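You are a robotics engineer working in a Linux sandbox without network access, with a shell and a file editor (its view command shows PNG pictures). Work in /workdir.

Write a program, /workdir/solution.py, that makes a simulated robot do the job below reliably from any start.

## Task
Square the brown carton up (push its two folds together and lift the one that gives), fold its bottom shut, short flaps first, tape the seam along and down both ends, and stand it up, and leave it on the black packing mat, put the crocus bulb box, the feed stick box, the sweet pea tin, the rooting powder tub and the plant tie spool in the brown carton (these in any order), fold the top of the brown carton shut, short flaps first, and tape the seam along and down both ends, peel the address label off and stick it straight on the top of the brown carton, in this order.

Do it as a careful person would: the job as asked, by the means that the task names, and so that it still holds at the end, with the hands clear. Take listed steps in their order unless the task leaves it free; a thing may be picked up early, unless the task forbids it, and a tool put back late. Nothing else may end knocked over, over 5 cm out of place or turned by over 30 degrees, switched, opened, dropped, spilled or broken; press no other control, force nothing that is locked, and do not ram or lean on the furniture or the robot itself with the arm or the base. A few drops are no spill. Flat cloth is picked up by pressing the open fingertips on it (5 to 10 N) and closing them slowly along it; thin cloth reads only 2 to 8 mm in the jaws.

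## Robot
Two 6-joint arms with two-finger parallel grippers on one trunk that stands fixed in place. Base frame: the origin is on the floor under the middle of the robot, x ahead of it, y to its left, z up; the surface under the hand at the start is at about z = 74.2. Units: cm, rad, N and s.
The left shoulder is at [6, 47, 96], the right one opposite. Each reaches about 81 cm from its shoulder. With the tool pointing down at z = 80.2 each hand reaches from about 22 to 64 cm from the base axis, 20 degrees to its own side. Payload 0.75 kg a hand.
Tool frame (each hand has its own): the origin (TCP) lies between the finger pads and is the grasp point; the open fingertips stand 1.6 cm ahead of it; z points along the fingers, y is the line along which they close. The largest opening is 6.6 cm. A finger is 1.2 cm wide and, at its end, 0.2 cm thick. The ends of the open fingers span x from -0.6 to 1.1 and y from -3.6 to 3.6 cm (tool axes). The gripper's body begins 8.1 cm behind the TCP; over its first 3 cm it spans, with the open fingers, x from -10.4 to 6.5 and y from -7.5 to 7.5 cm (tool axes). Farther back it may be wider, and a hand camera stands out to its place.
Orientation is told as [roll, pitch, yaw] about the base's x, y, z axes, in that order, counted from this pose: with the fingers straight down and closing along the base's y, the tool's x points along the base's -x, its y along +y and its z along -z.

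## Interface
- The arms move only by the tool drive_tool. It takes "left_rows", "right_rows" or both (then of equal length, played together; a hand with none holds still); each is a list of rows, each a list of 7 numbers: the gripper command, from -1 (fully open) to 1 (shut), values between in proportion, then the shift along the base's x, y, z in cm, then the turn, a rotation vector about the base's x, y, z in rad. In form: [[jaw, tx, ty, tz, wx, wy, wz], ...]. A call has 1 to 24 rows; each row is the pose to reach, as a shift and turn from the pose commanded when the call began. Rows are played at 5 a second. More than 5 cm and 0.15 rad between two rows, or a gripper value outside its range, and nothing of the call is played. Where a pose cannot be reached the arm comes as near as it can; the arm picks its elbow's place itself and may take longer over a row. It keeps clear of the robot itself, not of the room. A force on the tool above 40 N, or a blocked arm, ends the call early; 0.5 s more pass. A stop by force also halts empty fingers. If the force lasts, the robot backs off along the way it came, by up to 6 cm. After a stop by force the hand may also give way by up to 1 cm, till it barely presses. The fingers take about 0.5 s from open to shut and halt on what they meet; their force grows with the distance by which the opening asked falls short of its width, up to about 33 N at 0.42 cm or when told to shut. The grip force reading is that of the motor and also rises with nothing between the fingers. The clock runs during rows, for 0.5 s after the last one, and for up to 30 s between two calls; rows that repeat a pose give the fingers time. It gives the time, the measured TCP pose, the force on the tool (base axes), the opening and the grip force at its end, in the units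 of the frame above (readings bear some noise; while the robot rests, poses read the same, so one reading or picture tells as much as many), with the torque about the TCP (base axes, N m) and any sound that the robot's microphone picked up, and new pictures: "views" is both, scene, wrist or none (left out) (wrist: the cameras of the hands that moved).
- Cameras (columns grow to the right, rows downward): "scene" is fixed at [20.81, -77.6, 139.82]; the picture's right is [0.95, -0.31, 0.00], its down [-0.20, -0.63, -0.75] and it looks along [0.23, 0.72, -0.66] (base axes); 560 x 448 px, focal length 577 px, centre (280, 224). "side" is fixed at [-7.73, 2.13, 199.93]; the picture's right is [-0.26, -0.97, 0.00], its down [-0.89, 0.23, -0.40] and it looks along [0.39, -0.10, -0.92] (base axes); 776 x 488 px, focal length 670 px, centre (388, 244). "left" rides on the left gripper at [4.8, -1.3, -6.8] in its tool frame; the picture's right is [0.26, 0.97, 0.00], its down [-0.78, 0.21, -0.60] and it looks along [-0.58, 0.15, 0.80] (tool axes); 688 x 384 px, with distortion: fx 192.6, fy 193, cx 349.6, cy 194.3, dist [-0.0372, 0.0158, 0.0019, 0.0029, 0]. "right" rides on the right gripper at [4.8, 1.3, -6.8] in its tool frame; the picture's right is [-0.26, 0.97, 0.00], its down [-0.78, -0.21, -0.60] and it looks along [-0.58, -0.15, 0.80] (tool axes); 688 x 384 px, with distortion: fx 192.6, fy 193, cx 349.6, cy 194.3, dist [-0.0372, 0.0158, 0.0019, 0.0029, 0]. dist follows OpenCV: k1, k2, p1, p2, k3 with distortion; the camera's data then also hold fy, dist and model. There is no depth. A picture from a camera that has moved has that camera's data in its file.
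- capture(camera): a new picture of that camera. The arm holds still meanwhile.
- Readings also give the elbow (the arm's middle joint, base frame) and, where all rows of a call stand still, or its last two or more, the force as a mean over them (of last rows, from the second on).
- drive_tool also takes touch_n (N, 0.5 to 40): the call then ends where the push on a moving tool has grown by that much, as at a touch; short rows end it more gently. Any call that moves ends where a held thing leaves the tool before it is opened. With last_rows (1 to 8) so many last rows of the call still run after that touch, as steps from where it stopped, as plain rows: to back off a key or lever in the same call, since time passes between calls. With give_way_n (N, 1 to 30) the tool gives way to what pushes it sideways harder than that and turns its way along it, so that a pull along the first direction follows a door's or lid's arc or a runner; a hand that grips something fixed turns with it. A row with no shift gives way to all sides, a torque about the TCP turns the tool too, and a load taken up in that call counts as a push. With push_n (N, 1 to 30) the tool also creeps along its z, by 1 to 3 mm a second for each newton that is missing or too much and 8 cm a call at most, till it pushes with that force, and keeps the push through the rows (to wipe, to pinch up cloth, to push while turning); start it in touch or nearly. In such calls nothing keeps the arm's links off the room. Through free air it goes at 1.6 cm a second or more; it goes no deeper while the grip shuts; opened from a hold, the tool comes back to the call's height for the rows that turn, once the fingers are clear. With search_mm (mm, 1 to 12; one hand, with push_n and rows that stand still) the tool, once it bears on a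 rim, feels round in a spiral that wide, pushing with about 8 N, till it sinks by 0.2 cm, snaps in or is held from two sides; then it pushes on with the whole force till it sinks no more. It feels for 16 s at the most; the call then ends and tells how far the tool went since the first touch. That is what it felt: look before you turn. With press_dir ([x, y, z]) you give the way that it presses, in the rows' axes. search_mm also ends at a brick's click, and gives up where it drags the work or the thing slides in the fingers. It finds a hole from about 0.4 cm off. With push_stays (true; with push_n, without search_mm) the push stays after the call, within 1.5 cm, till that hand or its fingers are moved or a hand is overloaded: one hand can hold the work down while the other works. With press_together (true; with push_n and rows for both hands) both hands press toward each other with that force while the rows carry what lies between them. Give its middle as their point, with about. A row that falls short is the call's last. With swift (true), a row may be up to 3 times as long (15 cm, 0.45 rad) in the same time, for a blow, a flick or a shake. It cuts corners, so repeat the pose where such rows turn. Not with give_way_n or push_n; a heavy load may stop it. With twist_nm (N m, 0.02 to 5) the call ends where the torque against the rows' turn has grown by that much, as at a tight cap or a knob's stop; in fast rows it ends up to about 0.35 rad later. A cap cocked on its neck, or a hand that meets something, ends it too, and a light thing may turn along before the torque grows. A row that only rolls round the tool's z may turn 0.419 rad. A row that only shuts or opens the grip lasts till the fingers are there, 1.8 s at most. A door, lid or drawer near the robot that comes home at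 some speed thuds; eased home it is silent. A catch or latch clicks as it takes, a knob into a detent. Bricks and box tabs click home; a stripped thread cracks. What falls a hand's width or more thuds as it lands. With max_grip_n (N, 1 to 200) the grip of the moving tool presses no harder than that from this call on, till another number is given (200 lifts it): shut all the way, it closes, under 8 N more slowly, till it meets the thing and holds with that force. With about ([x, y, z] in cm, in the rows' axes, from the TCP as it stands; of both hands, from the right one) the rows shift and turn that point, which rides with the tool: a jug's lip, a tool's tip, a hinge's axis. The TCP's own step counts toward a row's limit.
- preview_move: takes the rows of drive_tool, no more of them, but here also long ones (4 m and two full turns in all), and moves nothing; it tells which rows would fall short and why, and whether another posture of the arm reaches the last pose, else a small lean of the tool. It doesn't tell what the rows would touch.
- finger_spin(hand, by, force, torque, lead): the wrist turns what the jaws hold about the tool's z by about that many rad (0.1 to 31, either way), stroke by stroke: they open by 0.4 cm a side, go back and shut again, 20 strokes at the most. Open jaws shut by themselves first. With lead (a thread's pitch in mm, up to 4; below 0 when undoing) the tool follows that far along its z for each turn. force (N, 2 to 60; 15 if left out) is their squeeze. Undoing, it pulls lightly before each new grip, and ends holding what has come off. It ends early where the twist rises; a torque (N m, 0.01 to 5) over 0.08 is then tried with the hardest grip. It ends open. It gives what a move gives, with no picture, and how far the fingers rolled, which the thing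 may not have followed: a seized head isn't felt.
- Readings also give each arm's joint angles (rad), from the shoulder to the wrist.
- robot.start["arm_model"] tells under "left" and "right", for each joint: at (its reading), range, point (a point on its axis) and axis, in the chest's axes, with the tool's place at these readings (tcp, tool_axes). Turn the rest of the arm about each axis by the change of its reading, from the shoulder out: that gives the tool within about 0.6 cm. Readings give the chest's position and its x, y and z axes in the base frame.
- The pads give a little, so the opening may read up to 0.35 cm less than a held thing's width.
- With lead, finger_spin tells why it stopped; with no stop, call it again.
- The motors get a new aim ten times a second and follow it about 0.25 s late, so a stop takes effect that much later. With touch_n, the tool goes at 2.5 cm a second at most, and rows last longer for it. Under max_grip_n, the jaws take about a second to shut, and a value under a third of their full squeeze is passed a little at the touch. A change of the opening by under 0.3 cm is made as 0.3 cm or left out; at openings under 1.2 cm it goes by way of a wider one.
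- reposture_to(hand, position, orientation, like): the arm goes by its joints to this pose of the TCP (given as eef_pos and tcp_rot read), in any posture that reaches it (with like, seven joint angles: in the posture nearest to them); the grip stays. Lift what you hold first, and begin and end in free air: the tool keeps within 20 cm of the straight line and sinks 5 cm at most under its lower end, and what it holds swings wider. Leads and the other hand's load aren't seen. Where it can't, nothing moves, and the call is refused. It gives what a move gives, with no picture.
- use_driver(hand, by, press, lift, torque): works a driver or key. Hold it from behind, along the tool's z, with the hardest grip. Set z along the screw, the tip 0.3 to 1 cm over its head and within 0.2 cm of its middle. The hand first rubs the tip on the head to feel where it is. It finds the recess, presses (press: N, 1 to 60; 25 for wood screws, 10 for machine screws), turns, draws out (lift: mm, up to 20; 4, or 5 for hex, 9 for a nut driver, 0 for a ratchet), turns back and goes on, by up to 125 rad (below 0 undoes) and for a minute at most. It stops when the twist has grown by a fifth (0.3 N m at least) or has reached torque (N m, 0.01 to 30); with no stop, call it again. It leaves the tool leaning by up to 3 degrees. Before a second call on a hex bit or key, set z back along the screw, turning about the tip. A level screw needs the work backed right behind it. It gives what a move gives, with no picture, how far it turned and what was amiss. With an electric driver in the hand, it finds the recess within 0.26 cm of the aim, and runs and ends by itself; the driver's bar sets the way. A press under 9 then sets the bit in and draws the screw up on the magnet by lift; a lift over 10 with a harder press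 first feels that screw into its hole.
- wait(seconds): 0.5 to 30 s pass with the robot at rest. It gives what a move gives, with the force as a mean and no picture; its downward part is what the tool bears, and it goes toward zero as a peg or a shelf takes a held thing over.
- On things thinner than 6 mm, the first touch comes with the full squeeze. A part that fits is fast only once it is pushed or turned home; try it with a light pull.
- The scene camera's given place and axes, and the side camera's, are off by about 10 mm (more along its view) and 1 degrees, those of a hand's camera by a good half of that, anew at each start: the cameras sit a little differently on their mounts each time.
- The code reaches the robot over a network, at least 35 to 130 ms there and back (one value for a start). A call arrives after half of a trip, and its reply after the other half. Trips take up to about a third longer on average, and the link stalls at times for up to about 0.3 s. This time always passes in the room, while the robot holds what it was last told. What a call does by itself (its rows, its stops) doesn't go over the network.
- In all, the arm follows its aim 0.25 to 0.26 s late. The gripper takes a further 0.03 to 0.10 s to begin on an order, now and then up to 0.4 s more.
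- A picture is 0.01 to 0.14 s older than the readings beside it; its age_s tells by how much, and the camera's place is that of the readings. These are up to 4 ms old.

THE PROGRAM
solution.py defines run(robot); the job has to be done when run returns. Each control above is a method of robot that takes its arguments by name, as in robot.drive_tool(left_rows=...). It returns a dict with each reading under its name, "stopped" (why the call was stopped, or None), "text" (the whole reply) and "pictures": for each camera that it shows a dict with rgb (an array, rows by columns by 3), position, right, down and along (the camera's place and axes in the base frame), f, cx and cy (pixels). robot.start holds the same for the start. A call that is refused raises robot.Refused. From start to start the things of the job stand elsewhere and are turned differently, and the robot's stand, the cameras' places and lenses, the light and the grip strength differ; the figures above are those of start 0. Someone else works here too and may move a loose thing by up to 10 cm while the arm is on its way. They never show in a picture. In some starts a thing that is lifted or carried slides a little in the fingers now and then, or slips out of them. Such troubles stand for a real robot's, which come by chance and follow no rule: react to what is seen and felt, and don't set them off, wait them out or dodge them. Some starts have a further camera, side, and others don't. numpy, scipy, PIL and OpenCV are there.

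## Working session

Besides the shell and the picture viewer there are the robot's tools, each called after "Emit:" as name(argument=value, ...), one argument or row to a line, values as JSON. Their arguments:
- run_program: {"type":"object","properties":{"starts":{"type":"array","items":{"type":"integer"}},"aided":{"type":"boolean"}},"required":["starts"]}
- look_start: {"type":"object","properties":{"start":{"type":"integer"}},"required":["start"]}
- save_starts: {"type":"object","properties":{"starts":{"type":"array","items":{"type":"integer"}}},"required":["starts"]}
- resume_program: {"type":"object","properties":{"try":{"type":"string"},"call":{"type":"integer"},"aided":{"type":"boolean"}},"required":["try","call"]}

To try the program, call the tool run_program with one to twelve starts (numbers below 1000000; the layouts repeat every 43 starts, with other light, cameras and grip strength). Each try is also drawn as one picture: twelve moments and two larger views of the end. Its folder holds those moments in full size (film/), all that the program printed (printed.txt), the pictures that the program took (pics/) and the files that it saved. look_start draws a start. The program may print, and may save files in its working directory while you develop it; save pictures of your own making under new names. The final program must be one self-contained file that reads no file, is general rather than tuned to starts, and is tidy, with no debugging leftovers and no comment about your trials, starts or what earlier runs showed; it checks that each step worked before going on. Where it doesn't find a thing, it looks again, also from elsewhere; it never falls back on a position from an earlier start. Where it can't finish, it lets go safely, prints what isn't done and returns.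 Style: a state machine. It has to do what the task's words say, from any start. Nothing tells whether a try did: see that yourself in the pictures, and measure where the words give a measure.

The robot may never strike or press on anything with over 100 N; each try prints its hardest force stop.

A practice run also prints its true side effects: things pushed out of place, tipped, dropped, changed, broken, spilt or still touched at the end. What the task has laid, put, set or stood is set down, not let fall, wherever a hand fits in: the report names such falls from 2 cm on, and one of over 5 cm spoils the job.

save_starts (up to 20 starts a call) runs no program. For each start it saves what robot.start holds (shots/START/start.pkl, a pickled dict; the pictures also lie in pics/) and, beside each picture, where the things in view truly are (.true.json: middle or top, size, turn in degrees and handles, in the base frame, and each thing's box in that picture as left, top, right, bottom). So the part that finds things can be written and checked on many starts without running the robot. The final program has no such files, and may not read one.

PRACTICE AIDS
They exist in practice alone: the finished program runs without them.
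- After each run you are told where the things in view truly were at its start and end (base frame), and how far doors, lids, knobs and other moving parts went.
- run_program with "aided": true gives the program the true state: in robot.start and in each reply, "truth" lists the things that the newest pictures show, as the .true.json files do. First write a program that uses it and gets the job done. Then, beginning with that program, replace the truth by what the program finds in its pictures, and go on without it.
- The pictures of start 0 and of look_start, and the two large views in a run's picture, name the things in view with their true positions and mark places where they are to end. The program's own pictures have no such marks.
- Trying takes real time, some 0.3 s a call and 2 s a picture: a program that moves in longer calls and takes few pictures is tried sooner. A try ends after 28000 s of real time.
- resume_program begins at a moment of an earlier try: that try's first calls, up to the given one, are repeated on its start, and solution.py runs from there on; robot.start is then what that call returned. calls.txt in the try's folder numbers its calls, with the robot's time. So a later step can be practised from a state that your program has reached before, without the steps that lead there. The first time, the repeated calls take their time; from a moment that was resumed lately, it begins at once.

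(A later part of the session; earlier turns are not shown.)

```bash
cd /workdir && cat src/20_arms.py; cat src/30_routes.py
```

```text
# ---------------------------------------------------------------------------- arm control

STIFFNESS = vec(86, 265, 227, 70, 75, 15)                   # of the joints, N m / rad
FRICTION = {'left': vec(.0051, .0098, .0083, .0025, .0022, .006),       # by which they trail, rad
            'right': vec(.0062, .0062, .0098, .0025, .0022, .003)}
SAG = {'left': vec(.007, .002, .009, .001), 'right': vec(.0005, -.0005, .006, .0027)}
SOFTNESS = vec(1, 1, 1, 3.3, 3, 3)
ROW_SHIFT, ROW_TURN = 4.9, 0.147

Goal = namedtuple('Goal', 'place tool opening point', defaults=(FULL_WIDTH, TIP))


class Arm:
    """One arm: where it truly is, where it should be, and the command that brings it there.

    The arm is built a little differently from what the robot is told, sags, and trails by friction.
    All poses here are true ones; only `aim`, the pose last commanded, is in the robot's own terms.
    """

    def __init__(self, side, reply):
        self.side = side
        self.told, self.true = Linkage(side), Linkage(side)
        self.bias = np.zeros(6)         # what is left of the trailing, learned in free air
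        self.drift = np.zeros(6)        # the way each joint last went, -1 to 1
        self.point = TIP                # of the tool: places and forces are told for it
        self.empty_hand()
        self.read(reply)
        self.opening = self.width
        self.restart()

    def empty_hand(self):
        self.load, self.carried = (0.0, ZERO), np.zeros((0, 4))

    def read(self, reply):
        def reading(name):
            return np.array(reply[self.side + '_' + name], float)
        tool = Rotation.from_euler('xyz', reading('tcp_rot')).as_matrix() @ DOWN
        coarse = np.delete(reading('joint angles'), 2)
        fine = self.told.inverse(reading('eef_pos'), tool, coarse)
        self.q = fine if fine is not None and norm(fine - coarse) < 0.05 else coarse
        self.p, self.tool = self.true.forward(self.q)
        self.width, self.grip = float(reading('gripper_width')), float(reading('gripper_force'))
        self.push = norm(reading('contact_force'))

    def restart(self, aim=None):
        """Go on from where the arm stands, under a command that may be only roughly known."""
        self.aim, self.unsure = aim or self.told.forward(self.q), aim is None
        self.goal, self.goal_q, self.force = (self.p, self.tool), self.q.copy(), ZERO
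        self.drift = np.zeros(6)

    def correct(self, change):
        """Take in a change of the joints' offsets and of the shoulder's place and axes."""
        true = self.true
        true.offset, true.shoulder = true.offset + change[:6], true.shoulder + change[6:9]
        true.axes = rotation(change[9:]) @ true.axes
        (self.p, self.tool), self.goal = true.forward(self.q), true.forward(self.goal_q)

    def learn(self):
        """Put down to the model whatever the arm, resting in free air, is off its goal."""
        error = self.q - self.goal_q
        if self.unsure:
            self.aim = self.told.forward(self.told.inverse(*self.aim, self.q) + error)
        else:
            self.bias = self.bias + error
        self.goal_q, self.unsure = self.q.copy(), False

    @property
    def bend(self):
        return np.sign(self.goal_q[4])

    @property
    def at(self):
        return self.p + self.tool @ self.point

    @property
    def wanted(self):
        return self.goal[0] + self.goal[1] @ self.point

    def posture(self, p, tool, bend=None):
        q = self.true.posture(p, tool, bend or self.bend, spare=0.012)
        if q is None:
            raise Unreachable('the %s arm cannot reach %s' % (self.side, p.round()))
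        return q

    def sag(self, q):
        p, tool, axes, places = self.true.chain(q)
        masses = np.array([places[2], places[3], places[3] + 10 * tool[:, 2],
                           places[3] + 10 * tool[:, 0], p + tool @ self.load[1]])
        levers = (np.cross(masses[:, None] - places, -Z) * axes).sum(2) / 30
        levers[0, 2:] = levers[1, 3:] = 0
        return SOFTNESS * (np.r_[SAG[self.side], self.load[0]] @ levers)

    def softness(self, way):
        """How far the tool's point yields that way to one newton."""
        return ((way @ self.true.jacobian(self.goal_q, self.point)[:3]) ** 2 / STIFFNESS).sum() / 100

    def line(self, *stops, step=3.0, opening=None):
        """Rows (opening, TCP, axes, force) that lead the tool's point straight through the stops.

        A stop is (place, axes, force); what is None or left out stays as it was.
        """
        opening = self.opening if opening is None else opening
        old, point, rows = (self.wanted, self.goal[1], self.force), self.point, []
        for stop in stops:
            new = [was if now is None else now for was, now in zip(old, (*stop, None, None))]
            turn = norm(rotvec_of(new[1] @ old[1].T))
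            count = int(max((norm(new[0] - old[0]) + turn * norm(point)) / step, turn / 0.1,
                            norm(new[2] - old[2]) / 4) - 1e-6) + 1
            for share in np.arange(1, count + 1) / count:
                place, tool = between(old, new, share)
                rows.append((opening, place - tool @ point, tool, old[2] + (new[2] - old[2]) * share))
            old = new
        return rows

    def commands(self, rows):
        """For each row the pose to command, and the arm's state after it."""
        q, drift, bias, result = self.goal_q, self.drift, self.bias, []
        for opening, p, tool, force in rows:
            last, q = q, self.true.inverse(p, tool, q)
            if margin(q) < 0:
                raise Unreachable('the %s arm cannot reach %s' % (self.side, p.round()))
            drift = np.clip(drift + (q - last) / 0.0015, -1, 1)
            bias = bias * np.exp(-norm(q - last) / 1.2)
            press = self.true.jacobian(q, self.point)[:3].T @ force / 100 / STIFFNESS
            aim = self.told.forward(q - bias - self.sag(q) + FRICTION[self.side] * drift + press)
            result.append(dict(aim=aim, opening=opening, goal=(p, tool), goal_q=q, drift=drift, bias=bias,
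                               force=force))
        return result


class Robot:
    """The two arms, moved in true coordinates."""

    def __init__(self, link):
        self.link = link
        self.left, self.right = self.arms = [Arm(side, link.start) for side in SIGN]
        self.room = {}                  # obstacles by name
        self.rows_per_call = 24
        self.sounds = ''

    def other(self, arm):
        return self.left if arm is self.right else self.right

    def call(self, control, **arguments):
        try:
            reply = getattr(self.link, control)(**arguments)
        except self.link.Refused as refusal:
            reply = self.link.wait(seconds=0.5)
            for arm in self.arms:
                arm.read(reply)
                arm.restart()
            raise Failed('a call was refused (%s)' % refusal)
        if 'left_eef_pos' in reply:
            for arm in self.arms:
                arm.read(reply)
        self.sounds += str(reply.get('heard') or '')
        return reply

    def play(self, paths, free=()):
        """Play rows on one or both arms. `free` names those that end in free air."""
        length = max(map(len, paths.values()))
        plans = [arm.commands(rows + rows[-1:] * (length - len(rows))) for arm, rows in paths.items()]
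        steps, last = [], [arm.aim for arm in paths]
        for states in zip(*plans):
            count = 1 + int(max(max(norm(state['aim'][0] - was[0]) / ROW_SHIFT,
                                    norm(rotvec_of(state['aim'][1] @ was[1].T)) / ROW_TURN)
                                for state, was in zip(states, last)))
            steps += [[dict(state, aim=between(was, state['aim'], k / count)) for state, was in zip(states, last)]
                      for k in range(1, count + 1)]
            last = [state['aim'] for state in states]
        for first in range(0, len(steps), self.rows_per_call):
            batch = dict(zip(paths, zip(*steps[first:first + self.rows_per_call])))
            reply = self.call('drive_tool', **{arm.side + '_rows': [
                [self.jaw(state['opening']), *(state['aim'][0] - arm.aim[0]).tolist(),
                 *rotvec_of(state['aim'][1] @ arm.aim[1].T).tolist()] for state in states]
                for arm, states in batch.items()})
            for arm, states in batch.items():
                vars(arm).update(states[-1])
            if reply['stopped'] or any('out of reach' in key for key in reply):
                for arm in paths:
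                    arm.restart()
                raise Failed('an arm was stopped (%s)' % (reply['stopped'] or 'out of reach'))
        for arm in free:
            arm.learn()

    @staticmethod
    def jaw(opening):
        return float(np.clip(1 - 2 * opening / FULL_WIDTH, -1, 1))

    def move(self, arm, *stops, touching=False, **options):
        """Lead one hand through the stops; see Arm.line."""
        self.play({arm: arm.line(*stops, **options)}, free=() if touching else [arm])

    def move_both(self, stops, touching=False, **options):
        """Lead both hands through their stops, which the function `stops` gives for an arm."""
        self.play({arm: arm.line(*stops(arm), **options) for arm in self.arms}, free=() if touching else self.arms)

    def shift(self, arm, way, **options):
        self.move(arm, (arm.wanted + way, None, ZERO), **options)

    def settle(self, *arms, within=0.12, times=2):
        """Correct what the arms, in free air, are still off their goals."""
        for _ in range(times):
            off = [arm for arm in arms if norm(arm.at - arm.wanted) > within]
            if off:
                self.play({arm: [(arm.opening, *arm.goal, arm.force)] for arm in off}, free=off)

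    def feel(self, arms, way, reach):
        """Lead the hands on in small steps till each, having begun to move, is held back."""
        going = set()
        for _ in range(int(reach / 0.2)):
            before = {arm: arm.at for arm in arms}
            self.play({arm: arm.line((arm.wanted + 0.2 * way,)) for arm in arms})
            progress = {arm: (arm.at - before[arm]) @ way for arm in arms}
            arms = [arm for arm in arms
                    if progress[arm] > 0.07 or (arm.wanted - arm.at) @ way < (0.2 if arm in going else 0.6)]
            going.update(arm for arm in arms if progress[arm] > 0.12)
            if not arms:
                return
        raise Failed('a hand feels nothing where it should')

    def rise(self, arm, height):
        """Raise a hand by so much in ever smaller steps, so that no joint has to turn back, and let it rest there."""
        level = arm.at[2] + height
        for _ in range(8):
            if level - arm.at[2] > 0.06:
                self.move(arm, (arm.wanted + 0.7 * (level - arm.at[2]) * Z,), touching=True)
        arm.learn()
        arm.goal = arm.p, arm.tool

    def set_opening(self, arm, opening, rows=1):
        arm.opening = opening
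        if self.call('drive_tool', **{arm.side + '_rows': [[self.jaw(opening), 0, 0, 0, 0, 0, 0]] * rows})['stopped']:
            arm.restart()

    def wait(self, seconds):
        self.call('wait', seconds=seconds)

    def reposture(self, arm, p, tool, bend):
        """Swing the arm by its joints to a pose, with the wrist bent the given way."""
        q = arm.posture(p, tool, bend)
        aim = arm.told.forward(q - arm.sag(q))
        self.call('reposture_to', hand=arm.side, position=aim[0].tolist(), like=np.insert(q, 2, 0).tolist(),
                  orientation=Rotation.from_matrix(aim[1] @ DOWN).as_euler('xyz').tolist())
        arm.restart(aim)
        arm.bias = arm.q - q

    def planner(self, arm, opening, other_q=None, skip=()):
        other = self.other(arm)
        other_q = other.goal_q if other_q is None else other_q
        return Planner(arm.true, np.vstack([hand_balls(opening), arm.carried]),
                       [solid for name, solid in self.room.items() if name not in skip],
                       arm_balls(other.true, other_q, np.vstack([hand_balls(other.width), other.carried])))

    def clearance(self, arm, goal, skip=()):
        """How far the arm would be from all obstacles at a goal; far below zero if that is out of reach."""
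        q = arm.true.posture(goal.place - goal.tool @ goal.point, goal.tool, arm.bend)
        return -99.0 if q is None else self.planner(arm, goal.opening, skip=skip).clearance([q])[0, :-1].min()

    def travel(self, goals, speed=1.0):
        """Bring hands to {arm: Goal} round all obstacles, together where that is safe."""
        paths, balls = {}, []
        ends = {arm: arm.posture(place - tool @ point, tool) for arm, (place, tool, _, point) in goals.items()}
        for arm in sorted(goals, key=lambda arm: -min(5, self.planner(arm, FULL_WIDTH).clearance([ends[arm]])[0, -1])):
            opening, arm.point = goals[arm][2:]
            planner = self.planner(arm, max(arm.width, opening), ends[self.other(arm)] if paths else None)
            way = timed(arm.true, planner.route(arm.goal_q, ends[arm]), speed)
            paths[arm] = [(opening, *arm.true.forward(q), ZERO) for q in way]
            balls.append([arm_balls(arm.true, q, planner.hand) for q in way])
        together = False
        if len(balls) == 2:
            gaps = [ball_gap(*(b[min(k, len(b) - 1)] for b in balls)) for k in range(max(map(len, balls)))]
            together = min(gaps) > min(6, gaps[0] - 0.2, gaps[-1] - 0.2)
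        for part in [paths] if together else [{arm: rows} for arm, rows in paths.items()]:
            self.play(part, free=part)


# ---------------------------------------------------------------------------- routes

BODY_BALLS = np.array([[x, y, -9.8, 1.8] for x in (-2, 2) for y in (-5.9, -3, 0, 3, 5.9)]
                      + [[-5.3, 0, -11.5, 2.6], [-8, 1, -11, 2.6], [-8, -1, -11, 2.6], [4.6, 0, -8.6, 2.1],
                         [0, 0, -13, 3.2], [0, 0, -16.5, 3.2], [0, 0, -20, 3.6]])
CUBE = np.array([[x, y, z] for x in (-.5, .5) for y in (-.5, .5) for z in (-.5, .5)])
FINGER_BALLS = np.array([[0, .2, 1, .7], [-.1, .55, -.8, 1.1], [-.3, 1, -3.2, 1.7], [-.5, 1.4, -6.2, 2.2]])


class Solid:
    """A box or cylinder to keep clear of."""

    def __init__(self, centre, size, axes=np.eye(3), round=False):
        self.centre, self.half, self.axes, self.round = vec(*centre), vec(*size) / 2, axes, round

    def corners(self, spare=0.0):
        return self.centre + (2 * CUBE * (self.half + spare)) @ self.axes.T

    def distance(self, points):
        p = np.abs((points - self.centre) @ self.axes)
        d = p - self.half
        if self.round:
            d = np.stack([np.hypot(p[..., 0], p[..., 1]) - self.half[0], d[..., 2]], -1)
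        return np.linalg.norm(np.maximum(d, 0), axis=-1) + np.minimum(d.max(-1), 0)


class Solids(list):
    def distance(self, points):
        return np.min([solid.distance(points) for solid in self], 0)


def hand_balls(opening):
    """Balls (x, y, z, radius) that cover the hand, in tool axes."""
    finger = FINGER_BALLS + [0, opening / 2, 0, 0]
    return np.vstack([finger, finger * [1, -1, 1, 1], BODY_BALLS])


def arm_balls(linkage, q, hand):
    """Balls that cover the hand and the arm at joint angles q."""
    p, tool, _, (shoulder, _, elbow, wrist, _, _) = linkage.chain(q)
    shares = np.linspace(0, 1, 7)[1:, None]
    links = np.vstack([wrist + (elbow - wrist) * shares, elbow + (shoulder - elbow) * shares[:4]])
    return np.vstack([np.c_[p + hand[:, :3] @ tool.T, hand[:, 3]], np.c_[links, np.full(len(links), 3.6)]])


def ball_gap(a, b):
    """The least distance between the balls a, or each set of them, and the balls b."""
    return (np.linalg.norm(a[..., None, :3] - b[:, :3], axis=-1) - a[..., 3:] - b[:, 3]).min((-2, -1))


class Planner:
    """Finds a way for one arm between solids and past the other arm."""

    def __init__(self, linkage, hand, solids, other_arm):
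        self.linkage, self.hand, self.solids, self.other_arm = linkage, hand, solids, other_arm
        self.ends, self.gap, self.slope = [], 0.0, 0.0

    def clearance(self, way):
        """For each posture, its distance from each solid and, last, from the other arm."""
        balls = np.array([arm_balls(self.linkage, q, self.hand) for q in way])
        gaps = [(solid.distance(balls[..., :3]) - balls[..., 3]).min(1) for solid in self.solids]
        return np.array(gaps + [ball_gap(balls, self.other_arm) - 1.0]).T

    def is_clear(self, way):
        """A way must keep the gap, but may close in on something as it nears an end that lies close to it."""
        if way is None:
            return False
        places = np.array([self.linkage.forward(q)[0] for q in way])
        needs = [gaps + self.slope * np.linalg.norm(places - place, axis=1)[:, None] for place, gaps in self.ends]
        return (self.clearance(way) > np.minimum(self.gap, np.min(needs, 0))).all()

    def straight(self, start, end):
        a, b, way = self.linkage.forward(start), self.linkage.forward(end), [start]
        count = int(max(norm(b[0] - a[0]) / 2, norm(rotvec_of(b[1] @ a[1].T)) / 0.08)) + 1
        for share in np.arange(1, count + 1) / count:
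            q = self.linkage.inverse(*between(a, b, share), way[-1])
            if margin(q) < 0.04 or q[4] * np.sign(start[4]) < 0.2 or np.abs(q - way[-1]).max() > 0.25:
                return None
            way.append(q)
        return np.array(way) if np.abs(way[-1] - end).max() < 0.01 else None

    def leg(self, start, end):
        """A clear way that is straight for the hand or else for the joints, or None."""
        way = self.straight(start, end)
        if self.is_clear(way):
            return way
        way = np.linspace(start, end, int(np.abs((end - start) * [1, 1, 1, .5, .6, .4]).max() / 0.05) + 2)
        return way if self.is_clear(way) else None

    def route(self, start, end):
        """Postures from start to end, with ample room if there is such a way."""
        self.ends = [(self.linkage.forward(q)[0], self.clearance([q])[0] - 0.15) for q in (start, end)]
        check(self.ends[1][1][-1] > -1.5, 'the other arm is in the way')
        for self.gap, self.slope, attempts in ((4, 0.3, 60), (2.5, 0.15, 120), (1.5, 0, 800)):
            way = self.arch(start, end)
            way = self.search(start, end, attempts) if way is None else way
            if way is not None:
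                return way
        raise Unreachable('an arm finds no way')

    def arch(self, start, end):
        """The lowest clear way that goes up, across and down, or None."""
        def lift(q, height):
            p, tool = self.linkage.forward(q)
            top = self.linkage.posture(p + height * Z, tool, np.sign(q[4])) if height else q
            return None if top is None else self.leg(q, top) if height else q[None]

        ups, downs = ([(height, lift(q, height)) for height in (0, 5, 10, 16)] for q in (start, end))
        for (_, up), (_, down) in sorted(product(ups, downs), key=lambda pair: pair[0][0] + pair[1][0]):
            across = None if up is None or down is None else self.leg(up[-1], down[-1])
            if across is not None:
                return np.vstack([up[:-1], across, down[-2::-1]])

    def search(self, start, end, attempts):
        """A clear way found by growing two trees toward each other, or None."""
        rng, trees, found = np.random.default_rng(0), [[start[None]], [end[None]]], []
        for attempt in range(attempts):
            tree, other = trees[attempt % 2], trees[1 - attempt % 2]
            stem = tree[rng.integers(len(tree))]
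            share = rng.uniform(0, 0.6) * (rng.random() < 0.7)
            p, tool = self.linkage.forward(stem[-1] + share * (other[0][0] - stem[-1]))
            q = self.linkage.posture(p + (rng.normal(size=3) + 0.8 * Z) * rng.uniform(2, 9),
                                     rotation(rng.normal(size=3) * 0.15) @ tool, np.sign(start[4]))
            twig = self.leg(stem[-1], q) if q is not None and self.is_clear([q]) else None
            if twig is None:
                continue
            tree.append(np.vstack([stem, twig[1:]]))
            for far in (other[0], min(other, key=lambda branch: norm(branch[-1] - q))):
                bridge = self.leg(q, far[-1])
                if bridge is not None:
                    way = np.vstack([tree[-1], bridge[1:], far[-2::-1]])
                    found.append(way[::-1] if attempt % 2 else way)
                    break
            if len(found) >= 4:
                break
        if not found:
            return None
        way = min(found, key=len)
        for _ in range(12):
            i, j = sorted(rng.integers(len(way), size=2))
            cut = self.leg(way[i], way[j]) if j > i + 3 else None
            if cut is not None and len(cut) <= j - i:
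                way = np.vstack([way[:i], cut, way[j + 1:]])
        return way


def timed(linkage, way, speed):
    """Space the postures of a way one row apart, with a gentle start and end."""
    poses = [linkage.forward(q) for q in way]
    times = np.r_[0, np.cumsum([max(norm(b[0] - a[0]) / 4.0, norm(rotvec_of(b[1] @ a[1].T)) / 0.125,
                                    np.abs(change).max() / 0.16) / speed
                                for a, b, change in zip(poses, poses[1:], np.diff(way, axis=0))])]
    pace = np.r_[0.5, np.ones(int(times[-1])), 0.6, 0.25]
    return [vec(*(np.interp(t, times, way[:, joint]) for joint in range(6)))
            for t in np.cumsum(pace) / pace.sum() * times[-1]]
```

```bash
cd /workdir && sed -n 60,640p src/70_job.py
```

```text
        self.mat, self.gun, self.label, self.carton = packing_mat(), TapeGun(), address_label(), flat_carton()
        self.goods = goods()            # those that are still to be packed
        self.in_hand = None             # (arm, thing, the goal at which it was taken)
        self.gun_home = None            # where the gun lay when it was first taken
        self.seat = np.eye(3)           # how the gun is turned in the fingers
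        self.attempt = 0

    # ------------------------------------------------------------------------ looking

    def note(self, thing):
        self.robot.room[thing.name] = thing.solid()

    def viewpoint(self, arm, target, turn=0.0, distance=35.0):
        """A goal from which the hand's camera sees the target from that arm's side."""
        sight = -unit(azimuth(-SIGN[arm.side] * (105 + turn)) + Z)
        return Goal(target - distance * sight, frame(sight, -X) @ about(Y, 15), point=self.eyes.mounts[arm.side][0])

    def look_at(self, target, turn=0.0, arms=None):
        """Take pictures with all cameras, those of the hands from the first viewpoint that is free."""
        robot, goals = self.robot, {}
        for arm, more in product(arms or robot.arms, (0, 25, 50, -25, 70)):
            goal = self.viewpoint(arm, target, turn + more)
            if arm not in goals and robot.clearance(arm, goal) > 1:
                goals[arm] = goal
        check(goals, 'there is no place to look from')
        robot.travel(goals)
        return self.eyes.look(*self.eyes.mounts)

    def search(self, thing, views):
        """Look for a thing all over the bench."""
        x, y = self.mat.pose[:2]
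        taken = [self.robot.room[name] for name in ('carton', 'tape gun', 'feeder') if name != thing.name]
        return thing.find(views, (22, x + 24, y - 42, y + 60), taken)

    def see(self, thing, views):
        """Look for a thing where it was, then round there, then anywhere."""
        seen = thing.track(views) or thing.track(views, spread=3) or self.search(thing, views)
        self.note(thing)
        return seen

    def locate(self, thing, arms=None):
        """Look at a thing, again and from elsewhere till it is seen."""
        for turn in (0, 25, -20, 10):
            before = thing.centre
            views = self.look_at(at_height(before, max(82, thing.base + thing.size[2] - 4)), turn, arms)
            if self.see(thing, views) and norm(thing.centre - before) < 5:
                return
        raise Failed('the %s is not to be seen' % thing.name)

    def park(self, *arms):
        self.robot.travel({arm: survey_goal(arm, *SURVEY[-1]) for arm in arms})

    # ------------------------------------------------------------------------ states

    def survey(self):
        """Look round, work out the true geometry of arms and cameras, and find all things."""
        robot, views = self.robot, []
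        robot.room = dict(bench=Solid((60, 0, TABLE_Z), (200, 300, 20)), hanging=Solid((60, 36, 124), (30, 46, 52)),
                          back=Solid((80, 0, 85), (46, 90, 40)), pole=Solid((-8, 0, 120), (10, 10, 90)))
        for arm in robot.arms:
            robot.reposture(arm, arm.p + Z, DOWN, 1)
        for pose in SURVEY:
            robot.travel({arm: survey_goal(arm, *pose) for arm in robot.arms})
            views += self.eyes.look(*SIGN)
        views += self.eyes.look(*(name for name in self.eyes.mounts if name not in SIGN))
        if min(map(self.eyes.calibrate(views).get, SIGN)) < 200:
            raise Failed('the cameras do not agree')
        views = views[:4] + views[8:10] + views[12:14] + views[16:]
        if not (self.carton.find(views, (22, 62, -45, 20))
                and self.mat.track(views, (*self.carton.pose[:2], 0), 5, rounds=20)):
            raise Failed('the carton is not to be seen on its mat')
        x, y = self.mat.pose[:2]
        if not (self.gun.find(views, (22, 72, y - 42, y - 10)) and self.label.find(views, (x + 12, x + 34, y - 26, y - 4))):
            raise Failed('the tape gun or the label is not to be seen')
        robot.room = furniture(vec(x, y, TABLE_Z))
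        robot.room['feeder'] = Solids(Solid(self.label.centre + back * self.label.axes[:, 0], (11.8, width, 8), self.label.axes)
                                      for back, width in ((0, 8), (3.8, 13)))
        self.note(self.carton)
        self.note(self.gun)
        for thing in self.goods:
            if not self.search(thing, views):
                raise Failed('the %s is not to be seen' % thing.name)
            self.note(thing)
        ahead = max(37.5, x - 3.5)
        self.spot = vec(ahead, max(np.clip(-10, y - 8, y + 8), ahead - 51.5), 0)        # on the mat, in reach of both hands
        self.stage = vec(max(27.5, x - 11.5), self.spot[1] + 23, TABLE_Z)
        return 'make_room'

    def at_fold(self, arm, pose, height=0.0, out=0.0, lean=14.0, along=0.0):
        """A goal for the edges of the left fingertips, or the right hand's outer pad, at a fold of the flat carton."""
        side = azimuth(pose[2] - 90 * SIGN[arm.side])
        place = vec(*pose[:2], MAT_Z + height) + (18.55 + out) * side
        if arm is self.left:
            return Goal(place, leaning(side, lean, -side), 5.3, TIP + 0.6 * X)
        return Goal(place + along * azimuth(pose[2]), leaning(side, 14, -azimuth(pose[2])), FULL_WIDTH, TIP - 3.3 * Y)

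    def square_up(self):
        """Push the two folds of the flat carton together and lift the right one, which gives."""
        self.centre_flat_carton()
        check(any(self.press_folds(*hold) for hold in FOLD_HOLDS), 'the fold did not give')
        self.bend_over()
        return 'stand_on_top'

    def centre_flat_carton(self):
        """Take the flat carton between its folds and slide it to the middle of the mat."""
        robot, left, right = self.robot, self.left, self.right
        self.locate(self.carton)
        start, (x, y, _) = self.carton.pose, self.mat.pose

        def room(pose, outs, *posture):
            return min(sum(min(robot.clearance(arm, self.at_fold(arm, pose, -0.5, out, *posture), ['table', 'carton']), 0.5)
                           for arm in robot.arms) for out in outs)

        lean, along = max(product(range(-1, 30, 3), (0, -2.4, 2.4)),
                          key=lambda posture: room(start, (0, 1.2), *posture) - abs(posture[0] - 8) / 100)
        end = max((vec(max(39, x - 2.5) + dx, y + dy, 0) for dx in (0, 2, -2) for dy in (0, -1, 1, -2, 2)),
                  key=lambda pose: room(pose, (0, 2), 19, along))

        def beside(arm, height, out=0.0, force=0.0, share=0.0):
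            pose = start + (end - start) * share
            place, tool = self.at_fold(arm, pose, height, out, lean + (19 - lean) * share, along)[:2]
            return place, tool, force * azimuth(pose[2] + 90 * SIGN[arm.side])

        robot.travel({arm: self.at_fold(arm, start, 3.5, 0.9, lean, along) for arm in robot.arms})
        for height in (1.4, 0.7):
            robot.move_both(lambda arm: [beside(arm, height, 0.9)], step=1.2)
        robot.feel(robot.arms, -Z, 2.4)
        heights = {left: left.at[2] - MAT_Z + 0.05, right: right.at[2] - MAT_Z + 0.55}
        robot.move_both(lambda arm: [beside(arm, heights[arm] + 0.6, 0.9), beside(arm, heights[arm], 0.5)])
        robot.settle(*robot.arms, within=0.1)
        robot.move_both(lambda arm: [beside(arm, heights[arm], 0, force) for force in (0, 4)], touching=True, step=0.4)
        dbg('touch %.2f' % norm(left.at - right.at))
        heights[left] -= 0.3
        robot.move_both(lambda arm: [beside(arm, heights[arm], 0, 4, share) for share in np.linspace(0, 1, 10)], touching=True)
        dbg('flat %.2f' % norm(left.at - right.at))
        check(norm(left.at - right.at) > 36.6, 'a finger slipped over a fold')
        self.carton.pose = end
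        self.note(self.carton)

    def press_folds(self, lean, height):
        """Shove the carton against the resting right fingertip, raise that fold, and press till it gives."""
        robot, left, right = self.robot, self.left, self.right
        robot.move_both(lambda arm: [(None, None, ZERO)], touching=True)
        robot.move(right, (right.wanted - 0.7 * Y,), touching=True)
        robot.feel([right], -Z, 2.4)
        robot.rise(right, height)
        dbg('risen')
        rests = {right: right.at, left: vec(left.wanted[0], right.at[1] + 37.1, left.at[2] - 0.35)}
        robot.move(left, (rests[left], leaning(Y, lean, -Y)), step=0.4, touching=True)
        dbg('shoved')

        def press(force, lift):
            robot.move_both(lambda arm: [(rests[arm] + (vec(0, lift ** 2 / 74, lift) if arm is right else ZERO), None,
                                          SIGN[arm.side] * force * (Y - lift / 37 * Z))], touching=True, step=0.6)
            dbg('f%d %.2f' % (force, norm(left.at - right.at)))
            return norm(left.at - right.at)

        flat = press(4, 0)
        check(flat > 36.4, 'a finger slipped over a fold')
        for force in range(7, 27, 3):
            given = flat - press(force, 5.3)
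            check(given < 1.2 + force / 20, 'a finger slipped over a fold')
            if given > 0.3 + force / 100:
                return True
        press(6, 0)
        return False

    def bend_over(self):
        """Lead the lifted fold on and well past upright, so that the tube springs back to square."""
        robot, left, right = self.robot, self.left, self.right
        first, lean = left.at + 0.2 * Z, np.degrees(np.arccos(-left.goal[1][2, 2]))
        pinned, x = first - Y * np.clip(first[1] + 9, 0, 9), right.wanted[0]

        def pin(angle):
            share = (cos(22) - cos(angle)) / (cos(22) - cos(70))
            return first + (pinned - first + 0.25 * Z) * share, leaning(Y, lean + (25 - lean) * share, -Y)

        def corner(angle, down=0.0):
            return vec(x, pin(min(angle, 70))[0][1] - 22 - 15 * cos(angle), MAT_Z + 0.35 + 15 * sin(angle) - down)

        robot.move_both(lambda arm: [(*pin(angle), -force * Y) if arm is left else (corner(angle), None, force * Y)
                                     for angle, force in zip(range(25, 71, 3), [6, 4, 3] + [1.5] * 13)], touching=True)
        dbg('70')
        robot.play({left: left.line(*[(pinned + (0.25 + share * 0.4) * Z, leaning(Y, 25 + 13 * share, -Y)) for share in np.linspace(0, 1, 8)]),
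                    right: right.line(*[(corner(70 + 22 * share, 0.3 * share), leaning(-Y, 14 - 8 * share, -X), ZERO)
                                        for share in np.linspace(0, 1, 9)[1:]], (corner(92, 1.3),), step=2)})
        dbg('92')
        robot.move(left, (pinned + 2 * Y + 3 * Z, None, ZERO), (pinned + 12 * (Y + Z),))
        robot.move(right, *[(corner(*step),) for step in ((100, 1.3), (110, 1.1), (120, 0.9), (132, 0.8))], step=1, touching=True)
        dbg('132')
        robot.wait(6)
        robot.move(right, *[(corner(*step),) for step in ((120, 0.2), (110, 0), (100, -0.3))],
                   (corner(90, -3) - Y,), (corner(90, -8) - 12 * Y,), step=2)
        tube = Tube(vec(*(pinned - 11.2 * Y)[:2], 0, 90))
        self.note(tube)
        self.locate(tube)
        check(abs(tube.pose[3] - 90) < 15, 'the carton does not stay square')
        self.carton = tube

    def stand_on_top(self):
        """Take the tube by a bottom flap and stand it on its top flaps."""
        robot, right, tube = self.robot, self.right, self.carton
        along, across = tube.axes.T[:2]
        grip, tool = tube.back_wall - 5.4 * along, frame(along, -across)
        robot.travel({self.left: survey_goal(self.left, *SURVEY[-1]),
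                      right: Goal(grip - 10.5 * along + 2.2 * Z, tool, 6, ZERO)})
        robot.move(right, (grip - 4 * along + 2 * Z,), (grip - 2 * along,), (grip,), step=2)
        robot.settle(right)
        robot.set_opening(right, 0, rows=2)
        dbg('gripped')
        self.carton = carton = Carton(UPTURNED_RIM, (*self.spot[:2], CLOSING_YAW, 90 - tube.pose[3], 0, 0, 0, 0))
        end = carton.at(-7.7 * sin(carton.pose[3]), -7.7, 0.35)
        robot.move(right, (grip + 7 * Z,), (at_height(grip, 102) + 2 * Y, about(across, 35) @ tool),
                   (at_height(end, 102), frame(-Z, -carton.e)), (end + 2 * Z,), step=2.5)
        robot.move(right, (end + 0.7 * Z,), step=1)
        robot.move(right, (end - 0.1 * Z,), step=0.5, touching=True)
        dbg('down')
        robot.set_opening(right, 3.3, rows=2)
        robot.shift(right, 11 * Z)
        self.note(carton)
        return 'fold_short_flaps'

    def slide_carton(self, end):
        """Take the carton between both hands and slide it to a pose (x, y, yaw)."""
        robot, carton = self.robot, self.carton
        start = carton.pose[:3]

        def on_wall(arm, share, force=0.0, out=0.0, up=0.0):
            x, y, yaw = start + (end - start) * [share ** 2, share ** 2, share * (2 - share)]
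            along, side = azimuth(yaw), azimuth(yaw - 90 * SIGN[arm.side])
            lean = np.interp(yaw, (CLOSING_YAW, 15), (34, 18))
            return (vec(x, y, carton.rim - 2.5 + up) + (8.4 + out) * side - 4 * along,
                    leaning(unit(side - along), lean, side) if arm is self.left else leaning(side, 26, side), -force * side)

        robot.travel({arm: Goal(*on_wall(arm, 0, 0, 3, 4)[:2], 0 if arm is self.left else FULL_WIDTH) for arm in robot.arms})
        steps = ([(0, 0, 2.5, 1), (0, 0, 0.7), (0, 2)] + [(share, 10) for share in np.linspace(0, 1, 14)]
                 + [(1, 2), (1, 0, 1), (1, 0, 3, 1), (1, 0, 5, 6)])
        robot.move_both(lambda arm: [on_wall(arm, *step) for step in steps], touching=True, step=9)
        carton.pose[:3] = end
        self.note(carton)
        self.locate(carton)
        check(norm((carton.pose[:3] - end) * [0.8, 1, 0.2]) < 3.5, 'the carton did not slide along')

    def straighten(self):
        """Look at the carton, and bring it back in line with its spot if it has been shoved aside or askew."""
        carton, across = self.carton, azimuth(CLOSING_YAW + 90)
        self.locate(carton)
        in_line = vec(*(carton.at() + across * ((self.spot - carton.at()) @ across))[:2], CLOSING_YAW)
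        if norm((carton.pose[:3] - in_line) * [1, 1, 0.33]) > 3.2:
            self.slide_carton(in_line)

    def fold_short_flaps(self):
        carton = self.carton
        self.straighten()
        for which in (0, 1):
            if carton.flaps[which] < 90:
                self.fold_short_flap(which)
                carton.flaps[which] = 45
                self.locate(carton)
                check(carton.flaps_seen[which] > 22, 'a short flap still stands')
                carton.flaps[which] = 90
        return 'seal'

    def fold_short_flap(self, which):
        """Press on the flap's edge with the sloping back of a finger, then pinch it against its wall."""
        robot, right, carton = self.robot, self.right, self.carton
        way, angle = (1, -1)[which], carton.flaps[which]
        out, hinge = way * azimuth(carton.pose[2] - carton.pose[3]), carton.at(11.15 * way)
< truncated lines 269-325 >
...n place, tools[arm], -force * (out * cos(angle - 20 + 20 * late) + Z * sin(angle - 20 + 20 * late))

        def pushing(arm):
            forces = (2, 6, 7, 12) if arm is right else (2, 8, 9, 12)
            return [(angle, np.interp(angle, (first[arm], max(first[arm], 0) + 15, 60, 90), forces))
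                    for angle in np.linspace(first[arm], 90, 16)]

        def steadying(force=0.0, back=0.0):
            return on_flap(left, first[left], 0, 0, back, 2)[0] + e, tools[left], -force * n

        robot.travel({arm: Goal(*on_flap(arm, first[arm] - 10, 0, 3, 3)[:2], opening)
                      for arm, opening in ((right, FULL_WIDTH), (left, 0))})
        robot.move_both(lambda arm: [steadying(0, 2) if arm is left else on_flap(right, first[right], 0, 0, 2)])
        robot.move_both(lambda arm: [steadying(force * np.interp(angle, (30, 85), (0.7, 0.15))) if arm is left else
                                     on_flap(right, angle, force) for angle, force in [(first[right], 0)] + pushing(right)],
                        touching=True)
        dbg('right down')
        carton.pose[:2] += n[:2] * np.clip((left.at - left.wanted) @ n, -2.5, 2.5)
        robot.move(left, steadying(0, 1), on_flap(left, first[left], 0, 0, 1),
                   *[on_flap(left, *step) for step in pushing(left)], touching=True)
        dbg('down')
        robot.move(left, *[on_flap(left, *step) for step in ((88, 8), (86, 4), (80, 0), (70, 0, 0.5), (60, 0, 1, 1), (50, 0, 2, 2))])
        robot.move(left, (carton.at(-5, 2, 7), leaning(-e, 48, -Z)), opening=FULL_WIDTH)
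        robot.move(left, (carton.at(-5, 1, 3), None, -2 * Z), (carton.at(-5, 0, 0.55), None, -16 * Z), step=1, touching=True)
        robot.move(right, (None, None, ZERO), (right.wanted + 5 * Z - 3 * n,))
        dbg('held')
        carton.flaps[:] = 90
        self.note(carton)

    def turn_over(self):
        """Take the carton by two opposite corners, roll it over in the air and stand it on its taped bottom."""
        robot, carton = self.robot, self.carton
        self.locate(carton)
        start, end = carton.at(0, 0, -6.7), at_height(self.spot, MAT_Z + 7)
        top = vec(min(start[0], end[0], 38) - 1, (start[1] + end[1]) / 2, 94.5)
        over = about(carton.e - carton.n, 180) @ carton.axes
        landed = about(Z, CLOSING_YAW - carton.pose[2]) @ over

        def at_corner(arm, middle, axes, pitch, force=10.0, out=0.0):
            e, n, up = axes.T
            corner, inward = SIGN[arm.side] * (HALF_LENGTH * e - HALF_WIDTH * n), SIGN[arm.side] * unit(n - e)
            return (middle + corner + inward * (3.3 - out - 0.6 * abs(sin(pitch))),
                    frame(inward * cos(pitch) - up * sin(pitch), up), -force * unit(corner))

        def hold(steps, **options):
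            robot.move_both(lambda arm: [at_corner(arm, *step) for step in steps], touching=True, step=9, **options)

        robot.travel({arm: Goal(*at_corner(arm, start, carton.axes, 30, 0, 6)[:2]) for arm in robot.arms})
        robot.settle(*robot.arms)
        hold([(start, carton.axes, 30, 0, out) for out in (4, 2, 1.2, 0.6, 0.2)]
             + [(start, carton.axes, 30, force) for force in (2, 5, 8, 10, 10)])
        span = norm(self.left.at - self.right.at)
        dbg('held %.2f' % span)
        hold([(start + (top - start) * [t * t, t * t, t], carton.axes, 30 - 20 * t) for t in np.linspace(0, 1, 9)]
             + [(top, about(carton.e - carton.n, angle) @ carton.axes, 10 * cos(angle)) for angle in range(5, 181, 5)])
        dbg('rolled %.2f' % norm(self.left.at - self.right.at))
        hold([(end + (top - end) * [t * t, t * t, t], between((end, landed), (top, over), t)[1], 28 * t - 38)
              for t in np.linspace(1, 0.04, 13)] + [(end - down * Z, landed, -38) for down in (0, 0.4, 0.8, 0.8)])
        dbg('landed %.2f' % norm(self.left.at - self.right.at))
        hold([(end + up * Z, landed, -38, force, out)
              for force, out, up in ((5, 0, -0.4), (0, 0, 0), (0, 1, 0), (0, 3, 0), (0, 5, 1), (0, 7, 4), (0, 8, 8), (0, 8, 12))])
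        self.carton = Carton(UPRIGHT_RIM, (*end[:2], CLOSING_YAW + 90, 0, 0, 0, 0, 0))
        self.note(self.carton)
        return 'open_top'

    def open_top(self):
        """Bend the long top flaps outward, to make way for the hand."""
        robot, carton = self.robot, self.carton
        self.locate(carton)

        def in_flap(arm, angle, force=0.0, up=0.0):
            out = -SIGN[arm.side] * carton.n
            face = out * cos(angle) - Z * sin(angle)
            return (carton.at(0, 0, up) + 7.5 * out + 5.5 * (out * sin(angle) + Z * cos(angle)) - 0.6 * face,
                    leaning(out, 40, out), force * face)

        robot.travel({arm: Goal(*in_flap(arm, -25, 0, 6)[:2], 0) for arm in robot.arms})
        robot.settle(*robot.arms)
        robot.move_both(lambda arm: [in_flap(arm, -25), in_flap(arm, -10, 1)]
                        + [in_flap(arm, angle, 2) for angle in np.linspace(0, 75, 9)], touching=True, step=1.5)
        dbg('splayed')
        robot.wait(2)
        robot.move_both(lambda arm: [in_flap(arm, 55, 0, 1), in_flap(arm, 20, 0, 3), in_flap(arm, 20, 0, 9)], step=2)
        carton.flaps[2:] = SPLAYED
        self.note(carton)
        self.locate(carton)
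        check(carton.flaps_seen[2:].mean() < -15, 'the long top flaps are still in the way')
        return 'swing_round'

    def swing_round(self):
        """Take the carton by an end wall and turn it on the mat to where it is packed and shut."""
        robot, right, carton = self.robot, self.right, self.carton
        start, end = carton.pose[:3], vec(*self.spot[:2], CLOSING_YAW + 180)

        def on_wall(share, up):
            x, y, yaw = start + (end - start) * share
            return vec(x, y, carton.rim + up) - 11.2 * azimuth(yaw), leaning(-azimuth(yaw + 90), 12, azimuth(yaw + 90))

        robot.travel({self.left: survey_goal(self.left, *SURVEY[-1]), right: Goal(*on_wall(0, 10), 5)})
        robot.move(right, on_wall(0, -0.3))
        robot.settle(right)
        robot.set_opening(right, 0, rows=2)
        dbg('wall')
        check(0.1 < right.width < 0.8, 'the end wall is not in the hand')
        robot.move(right, *[on_wall(share, -0.2) for share in np.linspace(0, 1, 13)], step=2, touching=True)
        robot.set_opening(right, 4.3)
        robot.shift(right, 11 * Z)
        carton.pose = vec(*end[:2], CLOSING_YAW, *carton.pose[[3, 5, 4, 7, 6]])
        self.note(carton)
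        self.locate(carton)
        return 'pack'

    # ------------------------------------------------------------------------ the goods

    def grips(self, arm, thing, place, need, pitches=PITCHES, rolls=(0,), skip=()):
        """The ways (turn, pitch, roll) for a hand to come down astride a thing there with room to spare, handiest first."""
        ahead = heading(place[:2] - arm.true.shoulder[:2])
        turns = sorted(range(0, 360, 180 if thing.period else 30), key=lambda turn: abs(wrap(place[2] + turn - ahead)))
        for roll, pitch, turn in product(rolls if thing.period else (0,), pitches, turns):
            tip, tool = astride(thing, place, turn, pitch, roll)[:2]
            if all(self.robot.clearance(arm, Goal(tip + up * Z, tool), (thing.name, *skip)) > need for up in (0.6, HOVER)):
                yield turn, pitch, roll

    def plan(self, arm, thing, places):
        """A grip on the thing, and the first of the places where it can be set down with that grip; or None."""
        for need in (0.9, 0.4, 0):
            tried = set()
            for grip in self.grips(arm, thing, thing.place, need, rolls=ROLLS):
                for place in () if grip[1] in tried else places:
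                    for release in self.grips(arm, thing, place, need, grip[1:2]):
                        return grip, place, release
                tried.add(grip[1])

    def hover_over(self, arm, thing, grip):
        """Bring the hand over a thing, with its camera looking at a slant, and see that the thing is still there."""
        robot, before = self.robot, thing.pose
        tip, tool = astride(thing, thing.place, *grip)[:2]
        goals = [Goal(tip + HOVER * Z + share * max(0, 3 + 0.15 * grip[1]) * np.cross(tool[:, 1], -Z), tool) for share in (1, 0.5, 0)]
        robot.travel({arm: next((goal for goal in goals if robot.clearance(arm, goal) > 0.8), goals[-1])})
        views = self.eyes.look(arm.side)
        others = [name for name in self.eyes.mounts if name != arm.side]
        if not (thing.track(views) or thing.track(views + self.eyes.look(*others), judge=max)):
            self.look_for(thing)
            raise Failed('the %s is not where it was' % thing.name)
        self.note(thing)
        check(norm((thing.pose - before) * [1, 1, 0.1]) < 2.5, 'the %s has moved' % thing.name)

    def pick_up(self, arm, thing, grip):
        """Look at the thing from just above, take it and lift it."""
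        robot = self.robot
        self.hover_over(arm, thing, grip)
        tip, tool = astride(thing, thing.place, *grip)[:2]
        robot.move(arm, (tip + 4 * Z, tool), (tip + 3 * Z,))
        robot.settle(arm)
        robot.move(arm, (tip,), step=1)
        robot.settle(arm, within=0.35, times=1)
        good_dbg('astride %s' % (grip,), arm, thing)
        check(arm.at[2] - tip[2] < 1, 'a finger has landed on the %s' % thing.name)
        if grip[2]:
            robot.move(arm, (tip - 0.03 * abs(grip[2]) * Z,), touching=True)
        robot.set_opening(arm, 0, rows=2)
        self.in_hand = arm, thing, (tip, tool)
        self.check_grip()
        del robot.room[thing.name]
        ends = np.outer([-1, 0, 1], np.cross(tool[:, 1], Z)) * (thing.size[0] - thing.size[1]) / 2
        arm.carried = np.c_[(thing.centre + ends - tip) @ tool + TIP, np.full(3, thing.size[1] / 2 + 0.2)]
        robot.move(arm, (tip + HOVER * Z,), step=2)
        good_dbg('lifted', arm, thing)

    def check_grip(self):
        arm, thing, _ = self.in_hand
        check(-0.8 < arm.width - thing.size[1] < 0.6, 'the %s is not in the hand' % thing.name)

    def set_down(self, tip, tool, up=HOVER, width=None):
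        """Carry the thing in the hand to above its place, lower it, let go and draw back."""
        robot, (arm, thing, _) = self.robot, self.in_hand
        robot.travel({arm: Goal(tip + up * Z, tool, 0)}, speed=0.8)
        if width is None:
            self.check_grip()
        robot.move(arm, (tip + 2.5 * Z,), step=2.5)
        robot.settle(arm)
        robot.move(arm, (tip + 0.1 * Z,), step=0.8, touching=True)
        good_dbg('set', arm, thing)
        if width is None:
            self.check_grip()
            check(arm.at[2] - tip[2] < 2, 'the %s does not go down to its place' % thing.name)
        robot.set_opening(arm, min(FULL_WIDTH, arm.width + 1.2), rows=2)
        self.in_hand = None
        arm.empty_hand()
        robot.move(arm, (tip + 3 * Z - 1.5 * tool[:, 1] * tool[2, 1],), step=1.5, touching=True)
        robot.move(arm, (tip + up * Z,), opening=FULL_WIDTH)
        good_dbg('left', arm, thing)

    def bring(self, arm, thing, places):
        """Move a thing to the first of the places that will do. False if the arm has no way to."""
        plan = self.plan(arm, thing, places)
        if plan:
            grip, place, release = plan
            self.park(self.robot.other(arm))
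            self.pick_up(arm, thing, grip)
            self.set_down(*astride(thing, place, *release)[:2])
            thing.pose, thing.base = place[:3], place[3]
            self.note(thing)
        return bool(plan)

    def look_for(self, thing):
        """Look all over the bench for one of the goods."""
        robot, views = self.robot, []
        for pose in (SURVEY[k] for k in (7, 4, 0, 5, 3, 1)):
            goals = {arm: survey_goal(arm, *pose) for arm in robot.arms}
            robot.travel({arm: goal for arm, goal in goals.items() if robot.clearance(arm, goal) > 2})
            views += self.eyes.look(*(SIGN if views else self.eyes.mounts))
            for thing.base in sorted({thing.base, TABLE_Z}, reverse=True) if len(views) > 5 else ():
                if self.see(thing, views):
                    return
        raise Failed('the %s is not to be seen' % thing.name)

    def keep_out(self):
        """Where no goods may stand: round the carton's spot, and where goods pass from hand to hand."""
        return [Solid(at_height(self.spot, TABLE_Z), (33, 33, 20), round=True),
                Solid(self.stage, (13, 13, 20), round=True)]

    def is_in_the_way(self, thing):
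        robot, zones = self.robot, self.keep_out()[:1 if thing is self.goods[0] else 2]
        if any(thing.solid().distance(at_height(zone.centre, thing.centre[2])) < zone.half[0] for zone in zones):
            return True
        others = [name for name in robot.room if name != thing.name]
        if self.carton.flat and max(robot.clearance(self.left, self.at_fold(self.left, self.carton.pose, 0, 0.9, lean), others)
                                    for lean in (2, 14)) < -0.2:
            return True
        robot.room['open carton'] = Carton(UPRIGHT_RIM, (*self.spot[:2], CLOSING_YAW, 0, 0, 0, SPLAYED, SPLAYED)).solid()
        hemmed_in = not any(self.grips(self.left, thing, thing.place, 0.3, rolls=ROLLS[:3], skip=[other.name for other in self.goods]))
        del robot.room['open carton']
        return hemmed_in

    def free_places(self, thing, shunned):
        """Places to the left of the mat that are clear of everything and far from the shunned things, the nearest first."""
        x, y = self.mat.pose[:2]
        solids = Solids(self.keep_out() + [other.solid() for other in self.goods if other is not thing]
                        + [Solid(other.centre, (2 * NEAR - 10, 2 * NEAR - 10, 20), round=True) for other in shunned])
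        places = [vec(px, py, heading(vec(px, py) - self.left.true.shoulder[:2]), TABLE_Z)
                  for px in np.arange(x - 9, x + 19, 3) for py in np.arange(max(y + 31, 12), 50, 3)]
        places = [place for place in places if solids.distance(at_height(place, TABLE_Z + 1)) > thing.size[0] / 2 + 3.5]
        return sorted(places, key=lambda place: norm(place[:2] - thing.pose[:2]))

    def move_aside(self, thing, shunned=()):
        """Bring a thing to a free place; the right hand passes it on by way of the flat carton."""
        x, y = self.carton.pose[:2]
        return (self.bring(self.left, thing, self.free_places(thing, shunned))
                or self.carton.flat and thing.base == TABLE_Z
                and self.bring(self.right, thing, [vec(x - 3, min(y + 12, 0), yaw, MAT_Z + 1.1) for yaw in (90, 60)]))

    def clear_round(self, thing):
        """Move aside one of the goods that hem a thing in."""
        gaps = {other: norm(other.centre - thing.centre) for other in self.goods if other is not thing}
        check(any(self.move_aside(other, [thing]) for other in sorted(gaps, key=gaps.get) if gaps[other] < NEAR),
              'no hand gets at the %s' % thing.name)
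```

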